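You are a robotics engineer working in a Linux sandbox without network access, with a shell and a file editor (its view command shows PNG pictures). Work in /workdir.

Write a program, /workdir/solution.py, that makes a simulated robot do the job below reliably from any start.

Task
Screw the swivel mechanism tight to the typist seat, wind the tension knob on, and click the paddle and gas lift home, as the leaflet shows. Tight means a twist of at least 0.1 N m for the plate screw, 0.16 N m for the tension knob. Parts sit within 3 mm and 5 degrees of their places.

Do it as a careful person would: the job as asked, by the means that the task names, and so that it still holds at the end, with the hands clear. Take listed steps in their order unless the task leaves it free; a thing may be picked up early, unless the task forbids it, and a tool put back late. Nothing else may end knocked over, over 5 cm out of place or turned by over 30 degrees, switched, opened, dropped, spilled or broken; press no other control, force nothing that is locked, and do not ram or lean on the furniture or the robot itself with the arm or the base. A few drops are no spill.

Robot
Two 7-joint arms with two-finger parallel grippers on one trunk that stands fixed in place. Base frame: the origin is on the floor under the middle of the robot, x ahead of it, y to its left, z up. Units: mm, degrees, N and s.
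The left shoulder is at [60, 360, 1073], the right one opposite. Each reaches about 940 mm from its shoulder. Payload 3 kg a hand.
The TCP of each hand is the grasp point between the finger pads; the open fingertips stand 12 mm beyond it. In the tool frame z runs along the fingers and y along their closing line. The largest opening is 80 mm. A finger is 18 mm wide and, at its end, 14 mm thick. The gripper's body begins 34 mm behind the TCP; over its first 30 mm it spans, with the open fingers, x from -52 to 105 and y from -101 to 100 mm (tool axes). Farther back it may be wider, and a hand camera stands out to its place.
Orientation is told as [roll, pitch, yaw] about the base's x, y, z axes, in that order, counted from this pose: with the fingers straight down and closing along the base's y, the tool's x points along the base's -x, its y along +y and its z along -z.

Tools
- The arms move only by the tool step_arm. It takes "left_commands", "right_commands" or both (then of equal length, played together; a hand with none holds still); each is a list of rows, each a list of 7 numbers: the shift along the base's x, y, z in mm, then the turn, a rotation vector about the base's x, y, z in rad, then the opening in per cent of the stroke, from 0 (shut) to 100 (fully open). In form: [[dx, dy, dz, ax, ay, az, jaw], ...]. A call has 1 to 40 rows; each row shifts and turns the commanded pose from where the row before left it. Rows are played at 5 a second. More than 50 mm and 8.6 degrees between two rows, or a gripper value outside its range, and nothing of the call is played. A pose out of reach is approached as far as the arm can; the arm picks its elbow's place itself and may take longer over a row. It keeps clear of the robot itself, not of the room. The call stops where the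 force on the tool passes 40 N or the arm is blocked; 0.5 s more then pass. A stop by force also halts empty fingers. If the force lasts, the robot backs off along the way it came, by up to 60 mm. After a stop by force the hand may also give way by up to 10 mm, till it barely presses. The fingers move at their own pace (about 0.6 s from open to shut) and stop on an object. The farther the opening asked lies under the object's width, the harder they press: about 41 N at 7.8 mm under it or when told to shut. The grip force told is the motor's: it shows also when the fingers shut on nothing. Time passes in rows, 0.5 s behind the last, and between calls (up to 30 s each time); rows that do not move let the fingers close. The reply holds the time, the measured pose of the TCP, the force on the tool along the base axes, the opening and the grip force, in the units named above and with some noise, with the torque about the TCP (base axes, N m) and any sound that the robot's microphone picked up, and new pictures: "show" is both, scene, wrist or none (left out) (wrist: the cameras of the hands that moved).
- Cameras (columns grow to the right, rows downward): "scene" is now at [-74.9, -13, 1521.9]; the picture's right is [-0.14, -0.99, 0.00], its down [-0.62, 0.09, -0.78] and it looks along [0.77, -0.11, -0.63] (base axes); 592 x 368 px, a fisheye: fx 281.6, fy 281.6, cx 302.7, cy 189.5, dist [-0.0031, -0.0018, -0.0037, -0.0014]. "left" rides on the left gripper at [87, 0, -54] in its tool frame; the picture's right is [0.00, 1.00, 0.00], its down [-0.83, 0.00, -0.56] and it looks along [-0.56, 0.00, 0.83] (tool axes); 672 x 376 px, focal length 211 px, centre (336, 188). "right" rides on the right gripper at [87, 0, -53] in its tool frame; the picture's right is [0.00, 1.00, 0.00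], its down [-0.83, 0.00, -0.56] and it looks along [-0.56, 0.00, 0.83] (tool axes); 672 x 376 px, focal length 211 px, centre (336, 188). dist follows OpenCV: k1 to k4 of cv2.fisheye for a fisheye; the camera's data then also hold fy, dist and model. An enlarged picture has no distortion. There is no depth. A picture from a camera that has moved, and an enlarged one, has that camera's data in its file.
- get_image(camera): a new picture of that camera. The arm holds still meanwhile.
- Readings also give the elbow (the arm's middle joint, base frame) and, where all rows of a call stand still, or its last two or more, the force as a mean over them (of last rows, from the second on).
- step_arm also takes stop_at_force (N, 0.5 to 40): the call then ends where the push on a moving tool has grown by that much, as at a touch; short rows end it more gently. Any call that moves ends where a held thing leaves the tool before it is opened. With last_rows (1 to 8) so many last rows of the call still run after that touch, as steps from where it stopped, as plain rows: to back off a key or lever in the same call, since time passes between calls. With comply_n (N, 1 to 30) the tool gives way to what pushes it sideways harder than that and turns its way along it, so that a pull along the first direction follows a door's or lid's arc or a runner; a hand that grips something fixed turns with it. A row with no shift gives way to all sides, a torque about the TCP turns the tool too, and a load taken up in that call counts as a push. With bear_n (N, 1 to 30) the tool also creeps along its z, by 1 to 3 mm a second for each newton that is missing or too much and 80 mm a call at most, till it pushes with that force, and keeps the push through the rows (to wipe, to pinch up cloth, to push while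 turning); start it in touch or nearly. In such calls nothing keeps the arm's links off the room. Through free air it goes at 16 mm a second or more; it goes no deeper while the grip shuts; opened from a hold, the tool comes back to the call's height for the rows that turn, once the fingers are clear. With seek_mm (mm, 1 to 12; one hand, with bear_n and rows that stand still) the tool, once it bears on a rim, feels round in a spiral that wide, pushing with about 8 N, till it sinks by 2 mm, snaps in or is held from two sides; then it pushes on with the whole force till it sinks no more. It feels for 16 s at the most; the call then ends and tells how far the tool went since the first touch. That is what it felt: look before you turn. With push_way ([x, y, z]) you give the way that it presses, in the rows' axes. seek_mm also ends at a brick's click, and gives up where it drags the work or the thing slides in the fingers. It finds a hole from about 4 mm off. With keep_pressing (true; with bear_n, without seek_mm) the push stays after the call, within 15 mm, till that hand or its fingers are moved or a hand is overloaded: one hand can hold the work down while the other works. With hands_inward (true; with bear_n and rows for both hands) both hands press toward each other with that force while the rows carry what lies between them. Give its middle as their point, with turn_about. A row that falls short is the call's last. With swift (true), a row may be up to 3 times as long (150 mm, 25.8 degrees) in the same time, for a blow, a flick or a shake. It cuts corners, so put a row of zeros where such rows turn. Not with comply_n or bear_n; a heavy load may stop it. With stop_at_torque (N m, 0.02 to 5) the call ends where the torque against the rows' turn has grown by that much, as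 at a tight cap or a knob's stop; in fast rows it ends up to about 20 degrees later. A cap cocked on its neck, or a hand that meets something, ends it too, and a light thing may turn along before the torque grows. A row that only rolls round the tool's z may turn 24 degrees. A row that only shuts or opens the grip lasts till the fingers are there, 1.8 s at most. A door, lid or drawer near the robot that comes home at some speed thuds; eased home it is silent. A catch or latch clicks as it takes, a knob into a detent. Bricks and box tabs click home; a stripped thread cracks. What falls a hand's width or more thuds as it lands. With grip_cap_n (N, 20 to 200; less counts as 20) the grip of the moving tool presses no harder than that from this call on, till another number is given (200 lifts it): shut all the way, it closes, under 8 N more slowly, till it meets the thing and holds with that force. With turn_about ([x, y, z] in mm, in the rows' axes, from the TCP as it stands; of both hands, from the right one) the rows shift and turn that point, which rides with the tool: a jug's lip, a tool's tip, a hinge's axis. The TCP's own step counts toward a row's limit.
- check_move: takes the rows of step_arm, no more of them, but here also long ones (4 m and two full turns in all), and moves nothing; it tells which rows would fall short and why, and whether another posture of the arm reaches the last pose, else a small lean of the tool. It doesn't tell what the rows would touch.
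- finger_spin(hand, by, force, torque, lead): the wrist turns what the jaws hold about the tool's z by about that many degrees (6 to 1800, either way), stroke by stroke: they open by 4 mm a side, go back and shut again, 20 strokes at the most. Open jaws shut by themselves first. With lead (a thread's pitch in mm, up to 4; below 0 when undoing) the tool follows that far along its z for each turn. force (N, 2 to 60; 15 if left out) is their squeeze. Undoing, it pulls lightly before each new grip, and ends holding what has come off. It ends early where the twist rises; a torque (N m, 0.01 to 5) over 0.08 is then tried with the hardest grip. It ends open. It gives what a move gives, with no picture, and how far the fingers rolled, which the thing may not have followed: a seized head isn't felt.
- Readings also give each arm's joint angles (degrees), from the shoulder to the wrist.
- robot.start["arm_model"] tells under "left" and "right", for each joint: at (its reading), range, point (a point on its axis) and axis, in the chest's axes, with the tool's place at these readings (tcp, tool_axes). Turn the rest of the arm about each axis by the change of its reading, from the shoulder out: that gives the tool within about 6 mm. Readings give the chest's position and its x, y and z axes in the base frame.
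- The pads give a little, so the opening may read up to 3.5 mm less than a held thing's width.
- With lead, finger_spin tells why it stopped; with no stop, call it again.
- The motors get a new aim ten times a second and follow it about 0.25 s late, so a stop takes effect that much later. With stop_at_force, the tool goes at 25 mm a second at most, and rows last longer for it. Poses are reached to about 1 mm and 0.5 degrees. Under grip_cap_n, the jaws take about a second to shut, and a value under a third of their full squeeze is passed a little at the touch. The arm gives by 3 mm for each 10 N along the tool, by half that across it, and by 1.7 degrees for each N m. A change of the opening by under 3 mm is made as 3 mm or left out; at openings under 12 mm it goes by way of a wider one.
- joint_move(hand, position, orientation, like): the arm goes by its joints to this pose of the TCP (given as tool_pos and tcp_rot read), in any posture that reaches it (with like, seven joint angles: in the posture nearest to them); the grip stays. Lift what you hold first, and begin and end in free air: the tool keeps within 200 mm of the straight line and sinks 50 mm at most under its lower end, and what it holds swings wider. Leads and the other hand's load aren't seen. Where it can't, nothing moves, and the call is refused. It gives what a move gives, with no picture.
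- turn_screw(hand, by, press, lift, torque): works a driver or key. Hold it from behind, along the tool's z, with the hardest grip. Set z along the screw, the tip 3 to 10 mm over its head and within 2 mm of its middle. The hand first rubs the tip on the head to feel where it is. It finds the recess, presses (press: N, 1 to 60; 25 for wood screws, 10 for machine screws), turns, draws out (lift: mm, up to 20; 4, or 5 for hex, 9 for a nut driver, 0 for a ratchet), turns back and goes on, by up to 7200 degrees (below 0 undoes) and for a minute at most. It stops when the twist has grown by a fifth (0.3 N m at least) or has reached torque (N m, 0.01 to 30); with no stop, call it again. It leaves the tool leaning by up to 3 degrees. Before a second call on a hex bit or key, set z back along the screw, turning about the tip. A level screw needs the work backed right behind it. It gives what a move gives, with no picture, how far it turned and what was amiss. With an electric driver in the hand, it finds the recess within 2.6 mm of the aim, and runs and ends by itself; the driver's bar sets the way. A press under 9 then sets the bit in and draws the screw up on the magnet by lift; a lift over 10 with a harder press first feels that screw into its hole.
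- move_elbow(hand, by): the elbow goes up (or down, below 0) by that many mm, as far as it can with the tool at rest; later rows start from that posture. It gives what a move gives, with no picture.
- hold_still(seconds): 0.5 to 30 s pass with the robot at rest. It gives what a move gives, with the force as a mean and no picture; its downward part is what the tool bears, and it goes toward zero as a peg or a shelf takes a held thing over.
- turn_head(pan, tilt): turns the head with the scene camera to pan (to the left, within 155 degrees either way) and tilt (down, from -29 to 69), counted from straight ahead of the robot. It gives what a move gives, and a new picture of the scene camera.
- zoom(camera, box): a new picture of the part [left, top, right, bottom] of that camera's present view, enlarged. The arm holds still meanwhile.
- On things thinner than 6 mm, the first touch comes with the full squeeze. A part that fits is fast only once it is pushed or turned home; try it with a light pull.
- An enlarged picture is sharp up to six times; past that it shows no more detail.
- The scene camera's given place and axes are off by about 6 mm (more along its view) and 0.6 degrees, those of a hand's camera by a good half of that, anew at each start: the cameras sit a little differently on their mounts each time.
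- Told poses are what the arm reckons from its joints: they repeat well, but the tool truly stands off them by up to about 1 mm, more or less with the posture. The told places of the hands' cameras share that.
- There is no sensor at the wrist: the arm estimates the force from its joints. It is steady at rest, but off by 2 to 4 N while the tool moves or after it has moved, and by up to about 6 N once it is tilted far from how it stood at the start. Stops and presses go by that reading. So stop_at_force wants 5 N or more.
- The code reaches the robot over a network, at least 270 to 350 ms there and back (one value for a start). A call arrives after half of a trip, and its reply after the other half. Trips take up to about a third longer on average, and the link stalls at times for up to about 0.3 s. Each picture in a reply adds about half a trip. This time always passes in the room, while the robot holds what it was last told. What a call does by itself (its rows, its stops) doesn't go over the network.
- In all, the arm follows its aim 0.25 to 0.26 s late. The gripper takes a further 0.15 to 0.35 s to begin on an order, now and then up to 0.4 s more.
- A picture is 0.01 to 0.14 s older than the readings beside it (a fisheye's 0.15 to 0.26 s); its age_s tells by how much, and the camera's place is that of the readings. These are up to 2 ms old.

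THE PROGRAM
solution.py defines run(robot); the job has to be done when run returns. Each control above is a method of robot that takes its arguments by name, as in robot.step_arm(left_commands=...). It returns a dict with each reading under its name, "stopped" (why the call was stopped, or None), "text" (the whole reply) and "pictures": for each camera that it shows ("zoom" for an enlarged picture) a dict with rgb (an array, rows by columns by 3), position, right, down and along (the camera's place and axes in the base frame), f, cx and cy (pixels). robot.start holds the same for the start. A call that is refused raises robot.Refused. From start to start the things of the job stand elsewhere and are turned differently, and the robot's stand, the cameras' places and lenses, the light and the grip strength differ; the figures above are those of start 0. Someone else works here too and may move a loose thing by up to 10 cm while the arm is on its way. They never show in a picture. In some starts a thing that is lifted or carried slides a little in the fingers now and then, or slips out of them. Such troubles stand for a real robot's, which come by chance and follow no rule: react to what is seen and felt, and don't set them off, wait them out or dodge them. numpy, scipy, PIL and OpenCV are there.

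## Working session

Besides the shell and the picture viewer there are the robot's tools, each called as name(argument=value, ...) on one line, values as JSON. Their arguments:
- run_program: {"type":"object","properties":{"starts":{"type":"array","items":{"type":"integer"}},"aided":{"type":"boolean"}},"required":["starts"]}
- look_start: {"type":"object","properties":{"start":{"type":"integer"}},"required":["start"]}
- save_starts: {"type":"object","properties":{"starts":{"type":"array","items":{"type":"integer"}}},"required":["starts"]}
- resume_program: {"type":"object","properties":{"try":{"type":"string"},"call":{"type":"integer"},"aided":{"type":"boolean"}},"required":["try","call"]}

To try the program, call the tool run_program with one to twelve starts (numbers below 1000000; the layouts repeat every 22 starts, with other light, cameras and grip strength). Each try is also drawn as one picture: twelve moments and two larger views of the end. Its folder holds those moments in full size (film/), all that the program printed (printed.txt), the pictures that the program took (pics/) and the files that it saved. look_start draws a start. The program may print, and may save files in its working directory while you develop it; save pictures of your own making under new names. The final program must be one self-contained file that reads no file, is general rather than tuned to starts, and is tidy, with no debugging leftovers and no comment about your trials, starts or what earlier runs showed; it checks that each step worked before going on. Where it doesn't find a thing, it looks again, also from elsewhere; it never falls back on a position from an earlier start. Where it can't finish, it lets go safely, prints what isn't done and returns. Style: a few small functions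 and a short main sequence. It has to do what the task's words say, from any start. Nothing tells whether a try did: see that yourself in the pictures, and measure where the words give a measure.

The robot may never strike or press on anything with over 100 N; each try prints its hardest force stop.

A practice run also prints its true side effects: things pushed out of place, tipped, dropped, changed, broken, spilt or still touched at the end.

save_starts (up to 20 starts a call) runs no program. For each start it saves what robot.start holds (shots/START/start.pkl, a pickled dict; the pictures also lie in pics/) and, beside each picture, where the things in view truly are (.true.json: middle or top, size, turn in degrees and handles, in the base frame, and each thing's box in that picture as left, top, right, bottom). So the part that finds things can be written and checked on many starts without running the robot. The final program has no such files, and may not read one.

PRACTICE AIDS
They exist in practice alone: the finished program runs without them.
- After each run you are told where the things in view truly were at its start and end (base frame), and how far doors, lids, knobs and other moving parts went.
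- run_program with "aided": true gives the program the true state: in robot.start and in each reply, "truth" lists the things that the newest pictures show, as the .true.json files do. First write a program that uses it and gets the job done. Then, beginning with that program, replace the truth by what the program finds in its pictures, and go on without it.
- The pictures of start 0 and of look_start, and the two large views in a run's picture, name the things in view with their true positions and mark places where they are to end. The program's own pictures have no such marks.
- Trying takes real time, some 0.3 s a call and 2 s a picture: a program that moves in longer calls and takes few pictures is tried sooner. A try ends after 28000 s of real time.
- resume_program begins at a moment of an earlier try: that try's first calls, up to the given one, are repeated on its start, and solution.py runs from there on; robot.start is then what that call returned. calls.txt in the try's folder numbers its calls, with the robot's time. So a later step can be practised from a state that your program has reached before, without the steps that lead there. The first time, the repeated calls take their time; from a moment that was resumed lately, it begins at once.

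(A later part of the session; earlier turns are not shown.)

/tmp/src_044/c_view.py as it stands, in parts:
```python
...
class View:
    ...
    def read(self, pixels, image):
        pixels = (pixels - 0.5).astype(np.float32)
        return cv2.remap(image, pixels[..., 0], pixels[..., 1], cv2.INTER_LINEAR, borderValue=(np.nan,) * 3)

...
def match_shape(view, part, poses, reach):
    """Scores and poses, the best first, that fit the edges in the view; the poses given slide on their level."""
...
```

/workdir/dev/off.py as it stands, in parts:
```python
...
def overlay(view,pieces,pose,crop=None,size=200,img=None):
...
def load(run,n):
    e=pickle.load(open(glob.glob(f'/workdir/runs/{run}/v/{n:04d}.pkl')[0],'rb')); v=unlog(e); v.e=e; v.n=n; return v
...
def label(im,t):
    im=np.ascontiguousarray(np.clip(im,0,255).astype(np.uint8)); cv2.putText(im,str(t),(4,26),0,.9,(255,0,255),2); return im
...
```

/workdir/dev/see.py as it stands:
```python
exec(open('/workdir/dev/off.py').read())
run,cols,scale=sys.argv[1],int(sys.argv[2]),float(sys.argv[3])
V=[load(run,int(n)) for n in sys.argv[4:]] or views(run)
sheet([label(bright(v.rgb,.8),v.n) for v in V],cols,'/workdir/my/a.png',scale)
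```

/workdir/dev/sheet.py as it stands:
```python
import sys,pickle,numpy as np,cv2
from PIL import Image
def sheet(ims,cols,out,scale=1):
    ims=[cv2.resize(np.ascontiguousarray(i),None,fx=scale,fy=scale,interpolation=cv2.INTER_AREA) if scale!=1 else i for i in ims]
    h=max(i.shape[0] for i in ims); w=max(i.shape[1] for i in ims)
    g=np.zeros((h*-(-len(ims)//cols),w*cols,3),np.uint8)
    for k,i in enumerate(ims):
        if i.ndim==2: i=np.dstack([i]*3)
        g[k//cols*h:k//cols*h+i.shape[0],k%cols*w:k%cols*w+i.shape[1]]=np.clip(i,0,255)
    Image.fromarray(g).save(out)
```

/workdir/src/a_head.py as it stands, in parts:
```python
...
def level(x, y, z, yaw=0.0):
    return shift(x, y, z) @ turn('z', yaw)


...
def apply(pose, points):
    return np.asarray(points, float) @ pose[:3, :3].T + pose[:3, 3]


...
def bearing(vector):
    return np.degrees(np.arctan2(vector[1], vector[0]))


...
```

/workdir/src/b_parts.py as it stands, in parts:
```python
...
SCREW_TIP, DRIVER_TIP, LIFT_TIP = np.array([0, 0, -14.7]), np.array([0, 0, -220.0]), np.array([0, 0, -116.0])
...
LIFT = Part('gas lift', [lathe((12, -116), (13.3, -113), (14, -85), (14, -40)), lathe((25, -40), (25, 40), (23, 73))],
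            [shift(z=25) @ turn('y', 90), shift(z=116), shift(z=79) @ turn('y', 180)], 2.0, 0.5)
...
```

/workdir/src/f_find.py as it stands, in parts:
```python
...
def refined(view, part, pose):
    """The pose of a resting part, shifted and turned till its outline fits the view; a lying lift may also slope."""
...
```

```bash
cd /workdir; rm -rf /tmp/src_048; cp -r src /tmp/src_048; for k in 22 23 24 25 26 27 28 29 30 31 32 33; do echo "== $k  views $(ls runs/048_start$k/v | wc -l) last $(ls runs/048_start$k/v | tail -n 1)"; grep -E "^CHECK|^TROUBLE|^[a-z_]+: |passed its limit|thud|joint_move" runs/048_start$k/printed.txt | cut -c1-150 | awk '/^CHECK/{printf "[%s %s] ", $2, $6; next} /joint_move/{printf "J "; next} /^TROUBLE/{printf "\n   %s", $0; next} {printf " :: %s\n", $0}' | awk '!s[substr($0,18)]++' | head -n 12; echo; done
```

```text
== 22  views 180 last 0819.pkl
[survey 186.3] [lay_screws 426.7] [bring_seat_near 476.2] [place_mechanism 743.8] J J J [set_screws 1157.3] [drive_screws 1332.7] [wind_knob 1618.3] 
   TROUBLE # 671 sight < bring_over < fit_paddle :: fit_paddle: the place for the paddle was not seen


== 23  views 142 last 0731.pkl
[survey 178.6] 
   TROUBLE # 198 follow < cross < travel < put < carry < lay_ready < lay_screws :: lay_screws: the right hand did not get where it should: stopped in row 21 (right hand): the held thing left the tool; the commanded pose is now the me
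[lay_screws 489.8]  ::    #236 step_arm > stopped in row 7 (left hand): the force on the tool passed its limit at 40 N (the readings are from after the stop); the commanded 
 ::   both stopped in row 7 (left hand): the force on the tool passed its limit at 40 N (the readings are from after the stop); the commanded pose is now 
J [bring_seat_near 579.1] [place_mechanism 693.9]  ::    #387 step_arm > stopped in row 18 (left hand): the force on the tool passed its limit at 40 N (the readings are from after the stop); the commanded
[set_screws 942.0] J [drive_screws 1119.3] [wind_knob 1400.5] 
   TROUBLE # 551 follow < move < take < pick < fetch < bring_over < fit_paddle :: fit_paddle: the left hand did not get where it should: stopped in row 6 (left hand): the held thing left the tool; the commanded pose is now the measu
[fit_paddle 1539.1] 
   TROUBLE # 607 follow < cross < travel < sink_lift < fit_lift :: fit_lift: the right hand did not get where it should: out of reach
   TROUBLE # 637 mate < mate < sink_lift < fit_lift :: fit_lift: the gas lift did not go into its place
 ::    #721 step_arm > stopped in row 13 (right hand): the force on the tool passed its limit at 40 N (the readings are from after the stop); the commande
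   TROUBLE # 721 close_on < take < pick < fetch < sink_lift < fit_lift :: fit_lift: the fingers met something beside the gas lift

== 24  views 136 last 0653.pkl
[survey 180.1] [lay_screws 561.6]  ::    #236 step_arm > stopped in row 5 (right hand): the force on the tool passed its limit at 40 N (the readings are from after the stop); the commanded
 ::   both stopped in row 5 (right hand): the force on the tool passed its limit at 40 N (the readings are from after the stop); the commanded pose is now
[bring_seat_near 638.7] [place_mechanism 798.0] J [set_screws 1138.6] J [drive_screws 1337.8] [wind_knob 1604.5] [fit_paddle 1730.3] [fit_lift 1821.0] 

== 25  views 392 last 1103.pkl
[survey 176.2] [lay_screws 352.9] [bring_seat_near 431.7] [place_mechanism 534.0] J [set_screws 834.4] [drive_screws 1038.8] 
   TROUBLE # 463 follow < move < take < pick < carry < fetch < bring_over < wind_knob :: wind_knob: the left hand did not get where it should: stopped in row 6 (left hand): the held thing left the tool; the commanded pose is now the measur

   TROUBLE # 500 wind_knob :: wind_knob: the knob did not catch its thread
   TROUBLE # 674 find < fetch < bring_over < wind_knob :: wind_knob: the knob was not found
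   TROUBLE # 927 follow < cross < travel < look < search < <genexpr> < find < fetch < bring_over < wind_knob :: wind_knob: the right hand did not get where it should: out of reach
   TROUBLE # 1103 find < fetch < bring_over < wind_knob :: wind_knob: the knob was not found

== 26  views 148 last 0666.pkl
[survey 201.3] 
   TROUBLE # 166 close_on < take < pick < carry < lay_ready < lay_screws :: lay_screws: the fingers met something beside the screw
[lay_screws 515.0]  ::    #227 step_arm > stopped in row 4 (right hand): the force on the tool passed its limit at 40 N (the readings are from after the stop); the commanded
 ::   both stopped in row 4 (right hand): the force on the tool passed its limit at 40 N (the readings are from after the stop); the commanded pose is now
[bring_seat_near 625.1] [place_mechanism 888.7] [set_screws 1110.9] J [drive_screws 1300.3] [wind_knob 1535.6]  ::    #629 step_arm > heard: snap | stopped in row 18 (right hand): the force on the tool passed its limit at 40 N (the readings are from after the stop)
[fit_paddle 1660.7] 
   TROUBLE # 642 follow < move < take < pick < fetch < sink_lift < fit_lift :: fit_lift: the right hand did not get where it should: stopped in row 6 (right hand): the held thing left the tool; the commanded pose is now the measu
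 ::    #656 step_arm > heard: thud | stopped in row 6 (right hand): the held thing left the tool; the commanded pose is now the measured one
[fit_lift 1824.2] 

== 27  views 130 last 0597.pkl
[survey 189.8]  ::    #141 step_arm > heard: thud | stopped in row 29 (right hand): the held thing left the tool; the commanded pose is now the measured one

   TROUBLE # 141 follow < cross < travel < put < carry < lay_ready < lay_screws :: lay_screws: the right hand did not get where it should: stopped in row 29 (right hand): the held thing left the tool; the commanded pose is now the me
   TROUBLE # 159 follow < cross < travel < put < carry < lay_ready < lay_screws :: lay_screws: the right hand did not get where it should: stopped in row 19 (right hand): the held thing left the tool; the commanded pose is now the me
[lay_screws 457.4] [bring_seat_near 539.6] 
   TROUBLE # 222 follow < cross < travel < put < place_mechanism :: place_mechanism: the left hand did not get where it should: stopped in row 26 (left hand): the held thing left the tool; the commanded pose is now the
[place_mechanism 712.5] J [set_screws 975.2] J [drive_screws 1167.3] [wind_knob 1407.9]  ::    #536 step_arm > heard: thud | stopped in row 4 (left hand): the held thing left the tool; the commanded pose is now the measured one
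   TROUBLE # 536 follow < cross < travel < sight < bring_over < fit_paddle :: fit_paddle: the left hand did not get where it should: stopped in row 4 (left hand): the held thing left the tool; the commanded pose is now the measu
[fit_paddle 1605.4] [fit_lift 1693.8] 

== 28  views 127 last 0802.pkl
[survey 182.4] 
   TROUBLE # 95 close_on < take < pick < carry < lay_ready < lay_screws :: lay_screws: the fingers missed the screw
   TROUBLE # 240 slide_seat < make_room < lay_ready < lay_screws :: lay_screws: the seat could not be moved

== 29  views 137 last 0628.pkl
[survey 198.0] [lay_screws 376.2]  ::    #169 step_arm > stopped in row 17 (left hand): the force on the tool passed its limit at 40 N (the readings are from after the stop); the commanded
 ::   both stopped in row 17 (left hand): the force on the tool passed its limit at 40 N (the readings are from after the stop); the commanded pose is now
[bring_seat_near 445.5] 
   TROUBLE # 196 follow < move < take < pick < place_mechanism :: place_mechanism: the left hand did not get where it should: stopped in row 6 (left hand): the held thing left the tool; the commanded pose is now the 
[place_mechanism 688.9]  ::    #351 step_arm > stopped in row 17 (right hand): the force on the tool passed its limit at 40 N (the readings are from after the stop); the commande
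[set_screws 934.0] [drive_screws 1097.5] [wind_knob 1343.8]  ::    #548 step_arm > stopped in row 1 (right hand): the force on the tool passed its limit at 40 N (the readings are from after the stop); the commanded
[fit_paddle 1490.5] 
   TROUBLE # 606 touch_top < press_home < fit_lift :: fit_lift: the gas lift was not felt in its place

   TROUBLE # 617 take < pick < fetch < sink_lift < fit_lift :: fit_lift: the gas lift is no longer where it was
[fit_lift 1683.8] 

== 30  views 81 last 0312.pkl
[survey 180.6] [lay_screws 400.9] J [bring_seat_near 490.2] 
   TROUBLE # 243 misfit < align < place_mechanism :: place_mechanism: a hole of the mechanism was not seen

   TROUBLE # 267 take < pick < place_mechanism :: place_mechanism: the mechanism is no longer where it was
   TROUBLE # 277 close_on < take < pick < place_mechanism :: place_mechanism: the fingers met something beside the mechanism

== 31  views 127 last 0588.pkl
[survey 169.3] [lay_screws 346.5] [bring_seat_near 514.0] [place_mechanism 706.5] [set_screws 910.1] J [drive_screws 1147.1] [wind_knob 1421.7] [fit_paddle 1544.1] [fit_lift 1634.8] 

== 32  views 131 last 0508.pkl
[survey 167.0] [lay_screws 382.2] [bring_seat_near 462.3] [place_mechanism 584.1] [set_screws 795.7] [drive_screws 974.1] 
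   TROUBLE # 448 fetch < bring_over < wind_knob :: wind_knob: no hand finds a way to bring the knob to its place


== 33  views 145 last 0601.pkl
[survey 181.0] 
   TROUBLE # 106 close_on < take < pick < carry < lay_ready < lay_screws :: lay_screws: the fingers missed the screw
J [lay_screws 492.3] J [bring_seat_near 580.8] [place_mechanism 771.7] [set_screws 1026.3] [drive_screws 1217.1] [wind_knob 1492.0] 
   TROUBLE # 541 fetch < bring_over < fit_paddle :: fit_paddle: no hand finds a way to bring the paddle to its place
```

```bash
cd /workdir && sed -n '/CHECKPOINT wind_knob/,/RECOVERED/p' runs/048_start22/printed.txt | cut -c1-220; python3 dev/see.py 048_start22 3 0.8 667 669 671 696 698 700 2>&1 | tail -n 3
```

```text
CHECKPOINT wind_knob call 617 clock 1618.3
 inspect 619 mechanism True [686.2 -92.5 794.6] y-91.5 [([686.0, -116.0, 825.0], -91.0, 0)]
seat right [686.4 -92.5 794.6] y-91.7 [([687.0, -92.0, 767.0], -91.0, 0)]
 inspect 622 paddle True [837.5 320.4 740.3] y137.7 [([816.0, 296.0, 750.0], -133.0, 0)]
 take left paddle [837.8 320.8 740.3] y137.6 lean [ 0. -0.] cost 2.0 w 17.4 # 629
 carried True left paddle # 640
 inspect 642 paddle True [718.8 200.9 740.3] y-87.2 [([749.0, 201.0, 750.0], 3.0, 0)]
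 take left paddle [719.  201.1 740.3] y-87.4 lean [0. 0.] cost 2.0 w 17.4 # 649
 carried True left paddle # 655
 inspect 657 paddle True [698.3 201.4 740.3] y-87.8 [([728.0, 201.0, 750.0], 2.0, 0)]
 take right paddle [696.7 199.6 740.3] y-87.9 lean [  2. -35.] cost 13.7 w 18.0 # 665
   shape tab 667 None []
   shape tab 669 None []
   shape tab 671 None []
TROUBLE # 671 sight < bring_over < fit_paddle
fit_paddle: the place for the paddle was not seen
 RECOVERED # 681
```

View /workdir/my/a.png

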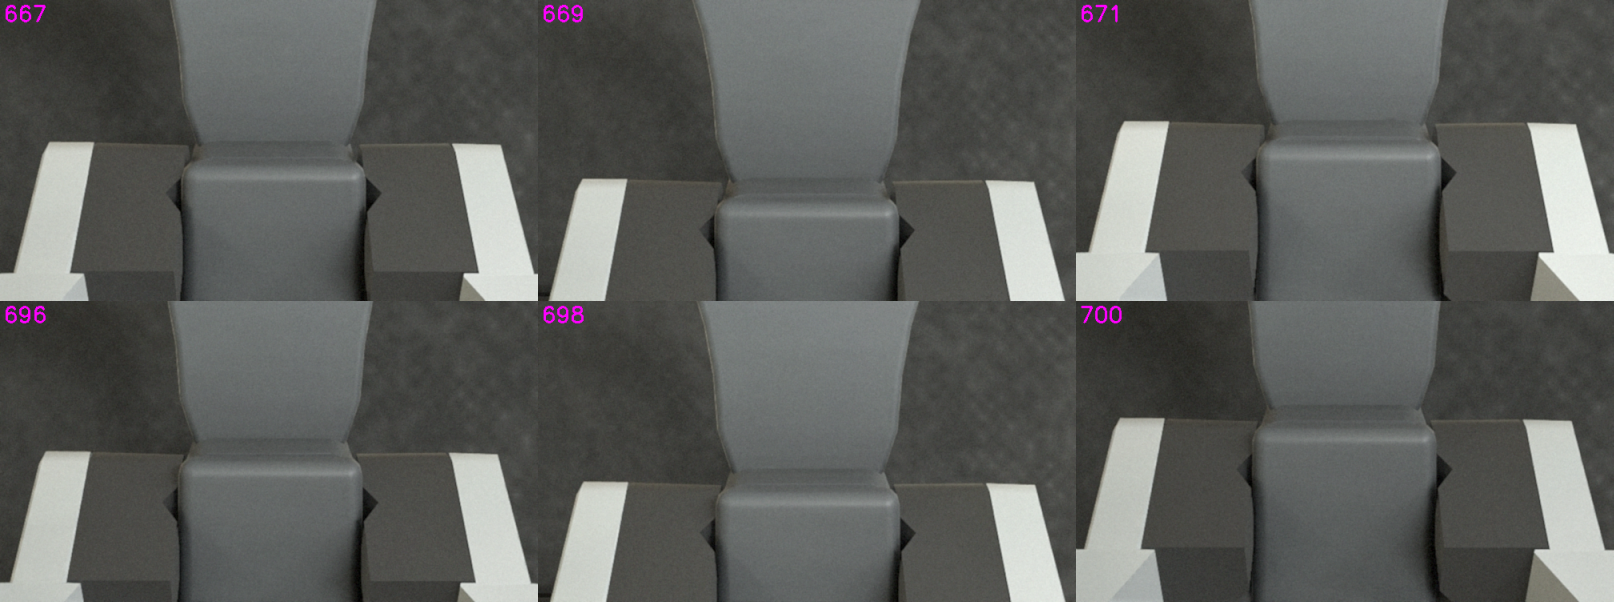

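```bash
cd /workdir && sed -n '/CHECKPOINT fit_paddle/,$p' runs/048_start23/printed.txt | cut -c1-200 | head -n 42; cat > /tmp/t1.py <<'E'
import pickle,glob
for f in sorted(glob.glob('runs/048*/v/*.pkl')):
    try: d=pickle.load(open(f,'rb'))
    except Exception as e: continue
    L=[t for t in d.get('truth',[]) if 'lift' in t['name']]
    if L and ((abs(d['half']-126.6)<3 and 'take' in d['by']) or abs(d['half']-160.8)<3): print(f[9:],d['by'][-2:],L[0]['centre'],L[0].get('yaw'),L[0].get('tilt'))
E
python3 /tmp/t1.py
```

```text
CHECKPOINT fit_paddle call 592 clock 1539.1
 inspect 594 mechanism True [656.  -17.2 793.9] y-0.8 [([681.0, -19.0, 825.0], -1.0, 0)]
seat right [655.6 -17.7 793.9] y-0.8 [([658.0, -19.0, 767.0], 0.0, 0)]
 inspect 596 gas lift True [ 530.3 -315.1  761.3] y-59.6 [([540.0, -334.0, 765.0], 39.0, 91)]
 take right gas lift [ 531.7 -313.6  754.7] y122.6 lean [13. -1.] cost 2.0 w 48.4 # 605
TROUBLE # 607 follow < cross < travel < sink_lift < fit_lift
fit_lift: the right hand did not get where it should: out of reach
 RECOVERED # 615
 inspect 617 mechanism True [656.  -18.  793.9] y-1.1 [([681.0, -19.0, 825.0], -1.0, 0)]
seat right [655.6 -18.5 793.9] y-1.1 [([658.0, -19.0, 767.0], 0.0, 0)]
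 inspect 619 gas lift True [ 530.9 -315.9  760.9] y-59.5 [([541.0, -334.0, 764.0], 36.0, 91)]
 take right gas lift [ 532.4 -312.   753.8] y122.3 lean [14. -0.] cost 5.2 w 48.8 # 627
   feel mate # 633 True [ 0.7 -0.2 17.6] [-1.9 -0.1 -5.2]
   #634 step_arm > the right tool went since the first touch: [-1.6, -6.3, -0.3]
   bear mate 8 [651.1  -0.5 972.8] [3.  0.3 2.1]
   #636 step_arm > the right tool went since the first touch: [-1.0, -6.7, -0.3]
   bear mate 8 [648.5  -6.3 972.6] [0.4 1.5 0.8]
  mate gas lift # 637 [ -4.4 -12.2   3. ]
TROUBLE # 637 mate < mate < sink_lift < fit_lift
fit_lift: the gas lift did not go into its place
 RECOVERED # 646
 inspect 648 mechanism True [655.9 -17.9 793.9] y-0.8 [([681.0, -19.0, 825.0], -1.0, 0)]
seat right [655.5 -18.3 793.9] y-0.8 [([658.0, -19.0, 767.0], 0.0, 0)]
 inspect 650 gas lift True [ 523.3 -316.1  761.5] y-58.4 [([534.0, -334.0, 764.0], -155.0, 91)]
 take right gas lift [ 520.7 -312.2  763.2] y-58.5 lean [2. 1.] cost 3.6 w 48.0 # 659
   feel mate # 666 True [ 0.1  0.6 20.5] [-0.6  2.3 -3.5]
   #667 step_arm > the right tool went since the first touch: [5.5, -3.2, 0.1]
   bear mate 8 [656.6   6.6 976.2] [-0.6  5.7  3.3]
   #669 step_arm > the right tool went since the first touch: [-0.5, -6.3, -0.4]
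   bear mate 8 [655.9   0.1 975.7] [-0.1  4.2 -0.1]
  mate gas lift # 670 [ 4.1 -9.5  6.2]
TROUBLE # 670 mate < mate < sink_lift < fit_lift
fit_lift: the gas lift did not go into its place
 RECOVERED # 679
 inspect 681 mechanism True [655.8 -17.9 793.9] y-0.8 [([681.0, -19.0, 825.0], -1.0, 0)]
seat right [655.4 -18.3 793.9] y-0.8 [([658.0, -19.0, 767.0], 0.0, 0)]
 inspect 683 gas lift True [ 523.8 -316.6  762. ] y-58.2 [([534.0, -334.0, 764.0], -155.0, 91)]
 take right gas lift [ 524.1 -315.1  755.9] y122.8 lean [8. 5.] cost 0.3 w 48.0 # 693
   feel mate # 697 True [ 0.5 -0.4 17.9] [-1.7  2.3 -3.6]
   #698 step_arm > the right tool went since the first touch: [4.2, -4.2, 0.0]
   bear mate 8 [660.9   4.6 973.7] [-0.1  5.4  3.2]
   #700 step_arm > the right tool went since the first touch: [-0.7, -5.5, 0.3]
start22/v/0055.pkl ['inspect', 'look'] [786.0, -383.0, 765.0] 2.0 91
start23/v/0053.pkl ['inspect', 'look'] [540.0, -334.0, 765.0] 39.0 91
start23/v/0055.pkl ['inspect', 'look'] [540.0, -334.0, 765.0] 39.0 91
start23/v/0596.pkl ['inspect', 'look'] [540.0, -334.0, 765.0] 39.0 91
start23/v/0600.pkl ['g', 'take'] [540.0, -334.0, 765.0] 39.0 91
start23/v/0619.pkl ['inspect', 'look'] [541.0, -334.0, 764.0] 36.0 91
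start23/v/0623.pkl ['g', 'take'] [541.0, -334.0, 764.0] 36.0 91
start23/v/0650.pkl ['inspect', 'look'] [534.0, -334.0, 764.0] -155.0 91
start23/v/0655.pkl ['g', 'take'] [534.0, -334.0, 764.0] -155.0 91
start23/v/0683.pkl ['inspect', 'look'] [534.0, -334.0, 764.0] -155.0 91
start23/v/0688.pkl ['g', 'take'] [534.0, -334.0, 764.0] -155.0 91
start23/v/0716.pkl ['inspect', 'look'] [536.0, -333.0, 765.0] -155.0 91
start23/v/0720.pkl ['g', 'take'] [536.0, -333.0, 765.0] -155.0 91
start23/v/0727.pkl ['inspect', 'look'] [536.0, -333.0, 764.0] -153.0 91
start23/v/0731.pkl ['g', 'take'] [536.0, -333.0, 764.0] -153.0 91
start24/v/0053.pkl ['inspect', 'look'] [647.0, -422.0, 765.0] -125.0 91
start24/v/0650.pkl ['inspect', 'look'] [647.0, -422.0, 765.0] -125.0 91
start24/v/0653.pkl ['g', 'take'] [647.0, -422.0, 765.0] -125.0 91
start25/v/0053.pkl ['inspect', 'look'] [718.0, -408.0, 837.0] -176.0 0
start26/v/0055.pkl ['inspect', 'look'] [605.0, -359.0, 765.0] 121.0 91
start26/v/0635.pkl ['inspect', 'look'] [605.0, -359.0, 765.0] 121.0 91
start26/v/0638.pkl ['g', 'take'] [605.0, -359.0, 765.0] 121.0 91
start26/v/0649.pkl ['inspect', 'look'] [606.0, -358.0, 765.0] 122.0 91
start26/v/0652.pkl ['g', 'take'] [606.0, -358.0, 765.0] 122.0 91
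start26/v/0663.pkl ['inspect', 'look'] [608.0, -358.0, 765.0] 122.0 91
start26/v/0666.pkl ['g', 'take'] [608.0, -358.0, 765.0] 122.0 91
start27/v/0053.pkl ['inspect', 'look'] [548.0, -404.0, 765.0] 89.0 91
start27/v/0594.pkl ['inspect', 'look'] [547.0, -404.0, 764.0] 87.0 91
start27/v/0597.pkl ['g', 'take'] [547.0, -404.0, 764.0] 87.0 91
start28/v/0053.pkl ['inspect', 'look'] [672.0, -252.0, 765.0] -84.0 91
start28/v/0135.pkl ['inspect', 'look'] [672.0, -252.0, 765.0] -84.0 91
start28/v/0138.pkl ['g', 'take'] [672.0, -252.0, 765.0] -84.0 91
start28/v/0157.pkl ['inspect', 'look'] [710.0, -250.0, 765.0] -28.0 91
start28/v/0159.pkl ['inspect', 'look'] [710.0, -250.0, 765.0] -28.0 91
start28/v/0162.pkl ['g', 'take'] [710.0, -250.0, 765.0] -28.0 91
start29/v/0061.pkl ['inspect', 'look'] [541.0, -485.0, 765.0] 79.0 91
start29/v/0579.pkl ['inspect', 'look'] [541.0, -485.0, 765.0] 79.0 91
start29/v/0582.pkl ['g', 'take'] [541.0, -485.0, 765.0] 79.0 91
start29/v/0612.pkl ['inspect', 'look'] [699.0, -165.0, 872.0] -62.0 131
start29/v/0615.pkl ['g', 'take'] [699.0, -165.0, 872.0] -62.0 131
start29/v/0617.pkl ['inspect', 'look'] [699.0, -165.0, 872.0] -62.0 131
start29/v/0623.pkl ['inspect', 'look'] [699.0, -165.0, 872.0] -62.0 131
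start29/v/0626.pkl ['g', 'take'] [699.0, -165.0, 872.0] -62.0 131
start29/v/0628.pkl ['inspect', 'look'] [699.0, -165.0, 872.0] -62.0 131
start30/v/0053.pkl ['inspect', 'look'] [583.0, -361.0, 765.0] -140.0 91
start31/v/0053.pkl ['inspect', 'look'] [687.0, -305.0, 765.0] -116.0 91
start31/v/0585.pkl ['inspect', 'look'] [687.0, -305.0, 765.0] -116.0 91
start31/v/0588.pkl ['g', 'take'] [687.0, -305.0, 765.0] -116.0 91
start32/v/0053.pkl ['inspect', 'look'] [566.0, -311.0, 765.0] -49.0 91
start33/v/0053.pkl ['inspect', 'look'] [689.0, -383.0, 765.0] -114.0 91
```

```bash
cd /workdir && cat > dev/x21.py <<'E'
exec(open('/workdir/dev/off.py').read())
def tpose(v):
    t=[t for t in v.e['truth'] if 'lift' in t['name']][0]; return t
ims=[]
for run,n in (('048_start23',596),('048_start23',600),('048_start23',655),('048_start24',650),('048_start24',653),('048_start29',579),('048_start29',582),('048_start27',597),('048_start29',612)):
    v=load(run,n); t=tpose(v)
    near=np.array([*t['centre'][:2],v.e['bench']])
    m=match_shape(v,LIFT,[level(*near,y)@LIFT.rests[0] for y in range(0,360,6)],35)
    q=refined(v,LIFT,m[0][1])
    print(run,n,round(m[0][0],2),t['centre'],'centre',apply(q,[0,0,-18.5]),'tip',apply(q,LIFT_TIP),'bearing',round(bearing(q[:3,2]),1),'tilt',round(np.degrees(np.arccos(q[2,2])),1))
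    ims.append(label(overlay(v,LIFT.pieces,q),f'{run[-2:]} {n}'))
sheet(ims,3,'/workdir/my/a.png',.95)
E
python3 dev/x21.py
```

```text
048_start23 596 0.74 [540.0, -334.0, 765.0] centre [ 539.47 -330.8   762.17] tip [ 588.62 -414.55  770.89] bearing 120.4 tilt 95.1
048_start23 600 0.45 [540.0, -334.0, 765.0] centre [ 539.73 -332.13  763.11] tip [ 589.51 -415.96  764.18] bearing 120.7 tilt 90.6
048_start23 655 0.44 [534.0, -334.0, 764.0] centre [ 533.29 -332.62  764.5 ] tip [ 584.15 -415.78  766.51] bearing 121.4 tilt 91.2
048_start24 650 0.73 [647.0, -422.0, 765.0] centre [ 644.9  -424.41  755.07] tip [ 700.42 -344.59  762.46] bearing -124.8 tilt 94.3
048_start24 653 0.47 [647.0, -422.0, 765.0] centre [ 648.97 -417.31  764.08] tip [ 704.54 -337.21  765.75] bearing -124.8 tilt 91.0
048_start29 579 0.77 [541.0, -485.0, 765.0] centre [ 541.28 -483.13  762.66] tip [ 522.61 -578.54  770.02] bearing 78.9 tilt 94.3
048_start29 582 0.54 [541.0, -485.0, 765.0] centre [ 540.48 -487.58  764.91] tip [ 521.96 -583.3   765.77] bearing 79.0 tilt 90.5
048_start27 597 0.6 [547.0, -404.0, 764.0] centre [ 551.09 -404.1   765.46] tip [ 647.34 -419.14  769.48] bearing 171.1 tilt 92.4
048_start29 612 0.37 [699.0, -165.0, 872.0] centre [ 702.72 -170.31  865.38] tip [ 658.18 -118.84  935.19] bearing -49.1 tilt 135.7
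```

View /workdir/my/a.png

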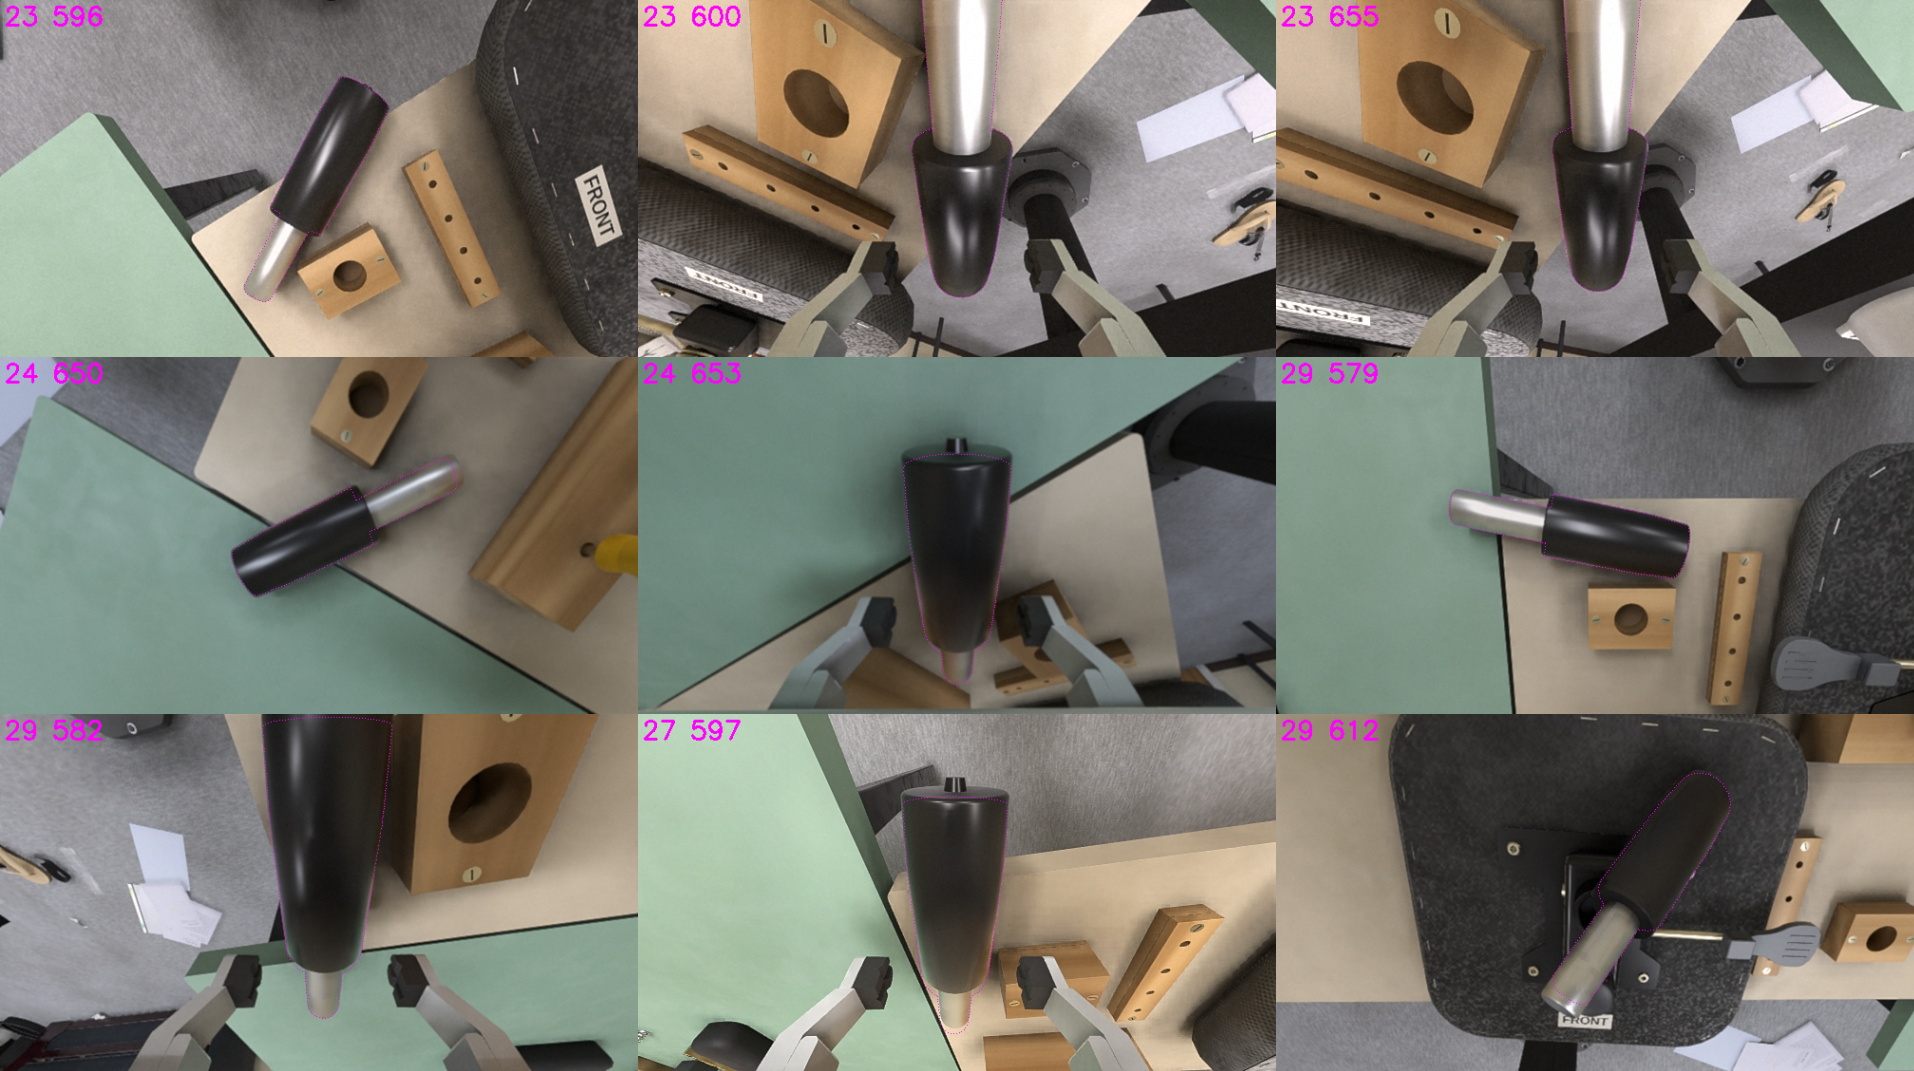

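```bash
cd /workdir && sed -n '/CHECKPOINT set_screws/,/knob did not catch/p' runs/048_start25/printed.txt | cut -c1-200; echo; sed -n '/CHECKPOINT bring_seat/,/inspect 271/p' runs/048_start30/printed.txt | cut -c1-200; echo; sed -n '1,/TROUBLE # 240/p' runs/048_start28/printed.txt | cut -c1-170 | tail -n 62
```

```text
CHECKPOINT set_screws call 363 clock 834.4
 inspect 365 mechanism True [659.1 -85.  794.9] y-95.1 [([657.0, -108.0, 825.0], -95.0, 0)]
seat right [659.  -84.4 794.9] y-94.9 [([659.0, -84.0, 767.0], -95.0, 0)]
driver [ 804.1 -362.6  739.9] [([805.0, -362.0, 899.0], -90.0, 0)]
   head 376 (array([-1.8,  0.2,  0.4]), array([-3.8,  4.7]))
   feel drive # 380 True [-0.1  0.7  7.3] [-0.4 -0.4 -1.4]
   #383 step_arm > heard: click
  driven # 385 True 1.2
   head 389 (array([-0.5, -1.3, -0.2]), array([7.8, 0.5]))
   feel drive # 392 True [0.9 0.4 9.4] [-0.5 -0.7 -1.2]
   #395 step_arm > heard: click
  driven # 397 True 1.2
   head 401 (array([0.8, 1.6, 0.2]), array([ -1.9, -11.2]))
   feel drive # 407 True [0.2 1.  9.3] [-1.1 -0.8 -2.7]
  driven # 415 False 4.1
   head 419 (array([ 0.1, -1. ,  0.7]), array([-11.2,   2.2]))
   feel drive # 422 True [ 0.9 -0.4  7.2] [-2.2  0.1 -3.3]
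   #424 step_arm > heard: click
  driven # 426 True 1.2
   head 430 (array([0.1, 1.5, 0.5]), array([-3.9,  4.9]))
   feel drive # 438 True [-0.   0.8  4. ] [-0.3  0.7 -4.2]
   #439 step_arm > heard: click
  driven # 441 True 1.2
   feel mate # 449 True [ 1.1 -0.3  4.3] [-2.4 -1.3 -2.5]
  mate driver # 449 [  1.1  -0.3 -65.7]
CHECKPOINT drive_screws call 451 clock 1038.8
 inspect 453 mechanism True [654.6 -85.9 794.9] y-97.0 [([652.0, -109.0, 825.0], -97.0, 0)]
seat right [654.4 -85.2 794.9] y-96.8 [([654.0, -85.0, 767.0], -97.0, 0)]
 inspect 456 knob True [846.9 158.3 739.7] y-37.7 [([847.0, 159.0, 754.0], -132.0, 0)]
   #463 step_arm > stopped in row 6 (left hand): the held thing left the tool; the commanded pose is now the measured one
TROUBLE # 463 follow < move < take < pick < carry < fetch < bring_over < wind_knob
wind_knob: the left hand did not get where it should: stopped in row 6 (left hand): the held thing left the tool; the commanded pose is now the measured one
 RECOVERED # 466
 inspect 469 mechanism True [654.5 -85.9 794.9] y-96.9 [([652.0, -109.0, 825.0], -97.0, 0)]
seat right [654.4 -85.3 794.9] y-96.7 [([654.0, -85.0, 767.0], -97.0, 0)]
 inspect 474 knob False [836.  154.3 739.7] [([817.0, 219.0, 754.0], 148.0, 180)]
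 inspect 478 knob True [816.1 218.4 739.7] y-3.0 [([817.0, 219.0, 754.0], 148.0, 180)]
 take left knob [820.2 217.5 739.7] y-3.3 lean [-0.  0.] cost 1.6 w 38.9 # 485
   shape circle 487 [-0.4  0.7  0. ] [0.82, 0.29]
   feel mate # 493 True [ 0.2  0.  13.3] [ 0.5 -0.5  1.6]
  mate knob # 493 [ 0.2  0.  -1.7]
   #494 finger_spin > fingers rolled: 380.0 | strokes: 3 | stopped: the grip shut on nothing
   #495 finger_spin > fingers rolled: 0.0 | strokes: 0 | stopped: the jaws are shut, and hold nothing
   #496 finger_spin > fingers rolled: 0.0 | strokes: 0 | stopped: the jaws are shut, and hold nothing
   #497 finger_spin > fingers rolled: 0.0 | strokes: 0 | stopped: the jaws are shut, and hold nothing
   #498 finger_spin > fingers rolled: 0.0 | strokes: 0 | stopped: the jaws are shut, and hold nothing
   #499 finger_spin > fingers rolled: 0.0 | strokes: 0 | stopped: the jaws are shut, and hold nothing
   #500 finger_spin > fingers rolled: 0.0 | strokes: 0 | stopped: the jaws are shut, and hold nothing
TROUBLE # 500 wind_knob
wind_knob: the knob did not catch its thread

CHECKPOINT bring_seat_near call 198 clock 490.2
 inspect 200 mechanism True [648.6 389.8 740.2] y144.8 [([629.0, 405.0, 770.0], 145.0, 0)]
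seat left [657.4  68.4 795.2] y-84.4 [([657.0, 69.0, 767.0], -84.0, 0)]
 take left mechanism [648.8 389.5 740.2] y144.9 lean [-0. -0.] cost -10.0 w 38.0 # 209
 inspect 217 mechanism True [658.1  67.5 795.2] y-84.4 [([660.0, 45.0, 825.0], -84.0, 0)]
  peer 0 left # 219 False [-0.4 -0.1] [-0.3  1.1]
  peer 1 left # 221 False [ 0.  -0.3] [-0.5  0.7]
  peer 2 left # 223 False [-0.7  0. ] [-0.1  1.3]
  peer 3 left # 225 False [-0.6 -0.3] [-0.3  1.3]
  misfit 1.28 [ 0.3 -1.1] -0.09 [([660.0, 45.0, 825.0], -84.0, 0)]
   shape circle 237 None [0.25, 0.23]
  peer 0 left # 237 False None None
  peer 1 left # 239 False [ 0.  -0.6] [0. 0.]
   shape circle 241 None [0.38, 0.37]
  peer 2 left # 241 False None None
   shape circle 243 None [0.45, 0.4]
  peer 3 left # 243 False None None
TROUBLE # 243 misfit < align < place_mechanism
place_mechanism: a hole of the mechanism was not seen
 RECOVERED # 245
 inspect 247 mechanism True [659.   78.5 795.2] y-99.9 [([655.0, 56.0, 825.0], -100.0, 0)]
 inspect 249 mechanism True [659.2  78.7 795.2] y-100.0 [([655.0, 56.0, 825.0], -100.0, 0)]
 take left mechanism [658.9  77.7 795.2] y-99.9 lean [-0.  0.] cost -14.3 w 38.0 # 256
 carried True left mechanism # 260
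seat left [657.2  68.3 795.2] y-84.3 [([657.0, 69.0, 767.0], -84.0, 0)]
 inspect 267 mechanism True [621.9 337.7 740.2] y47.4 [([632.0, 359.0, 785.0], 46.0, 13)]
TROUBLE # 267 take < pick < place_mechanism
place_mechanism: the mechanism is no longer where it was
 RECOVERED # 269
 inspect 271 mechanism True [621.8 337.3 740.2] y46.4 [([632.0, 359.0, 785.0], 46.0, 13)]

overview [783.   87.5 795. ] y-93.0 [ 834.2 -160.3  740. ]
   feel calibrate # 18 True [-0.4  0.4 20.2] [-0.4  0.5  1.1]
calibrate left [ 1.3 -1.4 -6.2] [0.04, -0.13, -0.09] [763.5  81.9 795.1] y-92.2 [([764.0, 83.0, 767.0], -92.0, 0)]
 inspect 23 mechanism True [616.4 420.1 740.1] y-84.5 [([618.0, 398.0, 770.0], -85.0, 0)]
 inspect 27 paddle True [928.6 448.8 740.1] y64.8 [([901.0, 463.0, 750.0], 154.0, 0)]
 inspect 31 knob True [874.6 312.7 740.1] y-13.7 [([875.0, 314.0, 754.0], -144.0, 0)]
   feel calibrate # 46 True [-0.9 -0.7 15. ] [-0.4 -0.1 -0.6]
calibrate right [-2.3  1.2 -2.6] [0.13, 0.12, 0.3] [764.8  84.  795. ] y-92.2 [([764.0, 83.0, 767.0], -92.0, 0)]
driver [ 834.2 -160.3  740. ] [([805.0, -163.0, 899.0], -90.0, 0), ([806.0, -163.0, 795.0], None, None)]
 inspect 53 gas lift True [ 674.7 -270.2  766.9] y96.4 [([672.0, -252.0, 765.0], -84.0, 91)]
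 inspect 57 screw True [ 532.3 -187.1  745.2] y135.9 [([536.0, -192.0, 744.0], -97.0, 78)]
 inspect 59 screw True [559.4 -99.4 745.2] y175.8 [([565.0, -100.0, 744.0], -56.0, 78)]
 inspect 63 screw True [ 560.7 -314.3  745.2] y-0.9 [([554.0, -315.0, 744.0], -130.0, 78)]
 inspect 67 screw True [549.2  28.6 745.2] y162.9 [([554.0, 26.0, 744.0], -68.0, 78)]
CHECKPOINT survey call 67 clock 182.4
seat right [764.5  83.9 795. ] y-92.2 [([764.0, 83.0, 767.0], -92.0, 0)]
 inspect 71 screw True [ 532.5 -187.   745.2] y134.5 [([536.0, -192.0, 744.0], -97.0, 78)]
 take right screw [ 531.9 -186.4  745.2] y133.6 lean [-0. -0.] cost 0.0 w 9.7 # 79
 carried True right screw # 85
 inspect 87 screw True [633.8  89.4 800.2] y173.5 [([639.0, 88.0, 799.0], -57.0, 78)]
 inspect 89 screw True [559.4 -99.6 745.2] y176.1 [([565.0, -100.0, 744.0], -56.0, 78)]
TROUBLE # 95 close_on < take < pick < carry < lay_ready < lay_screws
lay_screws: the fingers missed the screw
 RECOVERED # 97
seat right [764.9  83.8 795. ] y-92.2 [([764.0, 83.0, 767.0], -92.0, 0)]
 inspect 101 screw True [ 568.  -109.1  745.2] y146.9 [([572.0, -113.0, 744.0], -126.0, 78)]
 carried False right screw # 101
 carried False left screw # 101
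 carried False right screw # 101
 carried False left screw # 101
 inspect 104 mechanism True [616.  421.3 740.1] y-84.4 [([618.0, 398.0, 770.0], -85.0, 0)]
 take left mechanism [616.  420.  740.1] y-84.6 lean [-0.  0.] cost -9.5 w 36.7 # 111
 carried True left mechanism # 117
 inspect 119 knob True [874.7 312.9 740.1] y-35.2 [([875.0, 314.0, 754.0], -144.0, 0)]
 take left knob [875.5 312.7 740.1] y-38.9 lean [-31. -15.] cost 21.6 w 39.3 # 126
 carried True left knob # 132
 inspect 135 gas lift True [ 674.8 -271.2  766.5] y96.4 [([672.0, -252.0, 765.0], -84.0, 91)]
 take right gas lift [ 675.3 -277.7  764.3] y96.4 lean [ 2. -8.] cost 16.2 w 47.1 # 142
   #144 joint_move > 
 carried True right gas lift # 155
 inspect 157 gas lift True [ 702.8 -267.2  764.2] y65.8 [([710.0, -250.0, 765.0], -28.0, 91)]
 carried False right gas lift # 157
 inspect 159 gas lift True [ 703.1 -266.5  765.2] y66.0 [([710.0, -250.0, 765.0], -28.0, 91)]
 take right gas lift [ 703.4 -264.9  764.6] y66.0 lean [-3. -7.] cost 6.1 w 48.5 # 167
   feel mate # 171 False [ 0.6 -0.1  0.1] [ 0.1  6.  -6.6]
  mate gas lift # 171 [  0.6  -0.1 -13.9]
   bear sink_lift 10 [ 613.2 -230.7  857.7] [-1.9  4.3  3.8]
 sunk [ 615.5 -234.5  857.9] [([615.0, -235.0, 841.0], 107.0, 0)]
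 inspect 179 knob True [855.4 352.8 740.1] y37.9 [([855.0, 354.0, 754.0], -141.0, 0)]
 take left knob [855.5 353.1 740.1] y38.1 lean [-10. -11.] cost 8.6 w 39.5 # 186
 carried True left knob # 195
 inspect 197 knob True [855.3 351.7 740.1] y-40.0 [([855.0, 353.0, 754.0], -140.0, 0)]
 take left knob [855.7 352.  740.1] y-39.8 lean [-10. -11.] cost 9.8 w 39.3 # 204
 carried True left knob # 210
 inspect 212 knob True [853.9 351.1 740.1] y-12.7 [([854.0, 353.0, 754.0], -140.0, 0)]
 take left knob [853.8 351.3 740.1] y-20.8 lean [12. -9.] cost 9.7 w 39.5 # 219
 carried True left knob # 225
 inspect 227 knob True [833.8 351.1 740.1] y12.4 [([834.0, 352.0, 754.0], -131.0, 0)]
 take left knob [834.2 351.3 740.1] y18.5 lean [-0.  0.] cost 0.8 w 39.5 # 234
 carried True left knob # 240
TROUBLE # 240 slide_seat < make_room < lay_ready < lay_screws
```

```bash
cd /workdir && for k in 23 24 26 29; do echo "== $k"; grep -B2 -A3 "passed its limit" runs/048_start$k/printed.txt | sed 's/(the readings are from after the stop); the commanded pose is now the measured one//' | cut -c1-260; done; python3 - <<'E'
import pickle
for k in range(22,34):
    S=pickle.load(open(f'/workdir/runs/048_start{k}/ck_survey.pkl','rb')); print(k,S['readings']['chest position'],S['arms'][0]['shoulder'])
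E
```

```text
== 23
CHECKPOINT lay_screws call 227 clock 489.8
seat right [708.  -15.8 793.9] y2.3 [([709.0, -17.0, 767.0], 2.0, 0)]
   #236 step_arm > stopped in row 7 (left hand): the force on the tool passed its limit at 40 N 
  both stopped in row 7 (left hand): the force on the tool passed its limit at 40 N  [621.6 151.3 783.5] [0.1 5.3 1.6] [ 633.8 -187.7  785.1] [ 1.2 -1.9  1.3]
   #240 joint_move > 
seat right [690.2 -15.9 793.9] y1.7 [([692.0, -18.0, 767.0], 1.0, 0)]
seat right [661.6 -15.3 793.9] y1.4 [([663.0, -17.0, 767.0], 1.0, 0)]
--
   shape circle 378 [ 0.  -0.5  0. ] [0.93, 0.32]
   head 379 (array([ 0.4, -0.6,  0. ]), array([1.1, 2.4]))
   #387 step_arm > stopped in row 18 (left hand): the force on the tool passed its limit at 40 N 
   feel mate # 387 True [ 0.3 -0.2  1.8] [0.3 0.3 1. ]
  mate screw # 387 [ 0.3 -0.2 -8.2]
  peer 3 left # 391 True [-0.4 -1. ] [0. 0.]
--
seat right [655.4 -17.9 793.9] y-0.7 [([658.0, -19.0, 767.0], 0.0, 0)]
 inspect 716 gas lift True [ 525.9 -316.5  759.4] y-57.1 [([536.0, -333.0, 765.0], -155.0, 91)]
   #721 step_arm > stopped in row 13 (right hand): the force on the tool passed its limit at 40 N 
TROUBLE # 721 close_on < take < pick < fetch < sink_lift < fit_lift
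fit_lift: the fingers met something beside the gas lift
 RECOVERED # 723
== 24
CHECKPOINT lay_screws call 228 clock 561.6
seat left [724.2  34.9 794.6] y-97.8 [([724.0, 34.0, 767.0], -98.0, 0)]
   #236 step_arm > stopped in row 5 (right hand): the force on the tool passed its limit at 40 N 
  both stopped in row 5 (right hand): the force on the tool passed its limit at 40 N  [675.8 223.1 785.4] [-1.7  1.6 -1.7] [ 627.8 -135.   785.6] [ 0.5 -2.8  3.2]
seat left [716.   34.7 794.6] y-98.4 [([716.0, 35.0, 767.0], -98.0, 0)]
seat left [666.1  35.1 794.6] y-97.2 [([666.0, 35.0, 767.0], -97.0, 0)]
CHECKPOINT bring_seat_near call 251 clock 638.7
== 26
seat left [666.7  98.7 794.8] y-90.0 [([667.0, 98.0, 767.0], -90.0, 0)]
seat left [670.4  77.  794.8] y-88.4 [([671.0, 76.0, 767.0], -88.0, 0)]
   #227 step_arm > stopped in row 4 (right hand): the force on the tool passed its limit at 40 N 
  both stopped in row 4 (right hand): the force on the tool passed its limit at 40 N  [597.7 254.6 784.5] [-0.4 -0.9  0.5] [ 610.9 -105.5  787. ] [0.6 0.1 0.2]
seat left [664.8  77.2 794.8] y-88.3 [([665.0, 76.0, 767.0], -88.0, 0)]
CHECKPOINT bring_seat_near call 232 clock 625.1
 inspect 234 mechanism True [659.3 386.6 739.8] y44.5 [([677.0, 403.0, 770.0], 45.0, 0)]
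--
   bear press_home 22 [658.7 -53.7 855.2] [-6.8 -2.3 22.6]
   bear press_home 30 [658.8 -53.7 855.1] [-9.8 -4.1 30.1]
   #629 step_arm > heard: snap | stopped in row 18 (right hand): the force on the tool passed its limit at 40 N 
   feel press_home # 629 True [ 1.1 -0.1  5.1] [-2.3 -0.4  4.8]
CHECKPOINT fit_paddle call 631 clock 1660.7
 inspect 633 mechanism True [659.2  71.6 795.6] y-89.4 [([659.0, 47.0, 825.0], -90.0, 0)]
== 29
CHECKPOINT lay_screws call 162 clock 376.2
seat right [ 737.2 -135.7  795.2] y-91.7 [([738.0, -137.0, 767.0], -92.0, 0)]
   #169 step_arm > stopped in row 17 (left hand): the force on the tool passed its limit at 40 N 
  both stopped in row 17 (left hand): the force on the tool passed its limit at 40 N  [618.6  47.7 787.5] [-0.4 -0.6  1.9] [ 602.7 -312.1  787.3] [ 0.2 -0.8  0.2]
seat right [ 677.6 -135.6  795.2] y-93.1 [([678.0, -136.0, 767.0], -93.0, 0)]
seat right [ 659.3 -135.2  795.2] y-93.8 [([660.0, -136.0, 767.0], -94.0, 0)]
CHECKPOINT bring_seat_near call 184 clock 445.5
--
   shape circle 348 [0.6 0.  0. ] [0.88, 0.28]
   head 349 (array([-0.3, -0.1,  0.6]), array([-0.5, -0.4]))
   #351 step_arm > stopped in row 17 (right hand): the force on the tool passed its limit at 40 N 
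   feel mate # 351 True [0.4 0.  1.5] [-0.7  0.7  2.1]
  mate screw # 351 [ 0.4  0.  -8.5]
  peer 1 right # 355 True [-0.4 -0.4] [0. 0.]
--
 carried True left paddle # 540
 inspect 542 paddle True [723.1 172.4 739.4] y-34.0 [([740.0, 198.0, 750.0], 56.0, 0)]
   #548 step_arm > stopped in row 1 (right hand): the force on the tool passed its limit at 40 N 
 take right paddle [724.1 175.1 739.4] y-34.1 lean [ 21. -14.] cost 10.3 w 17.6 # 550
   shape tab 552 [-1.2  0.5  0. ] [0.81, 0.48]
   feel mate # 561 True [ 0.3  0.7 23.2] [0.6 0.7 0.8]
22 [-0.2, 0.2, 1073.1] [  60.   360.2 1073.1]
23 [-0.2, 0.1, 1072.9] [  59.9  360.1 1072.9]
24 [-0.1, 0.1, 1072.9] [  59.9  360.1 1072.9]
25 [-0.2, 0.1, 1073.1] [  60.   360.  1073.1]
26 [0.1, -0.1, 1073.1] [  59.9  360.  1073.1]
27 [-0.2, 0.1, 1073.0] [  60.  360. 1073.]
28 [0.2, -0.0, 1072.9] [  60.1  360.  1072.9]
29 [-0.1, -0.1, 1073.0] [  60.   359.9 1073. ]
30 [-0.2, 0.3, 1073.1] [  59.9  360.2 1073.1]
31 [-0.2, 0.1, 1073.0] [  60.  360. 1073.]
32 [0.2, 0.1, 1072.9] [  60.2  360.1 1072.9]
33 [-0.1, 0.0, 1072.9] [  60.   360.  1072.9]
```

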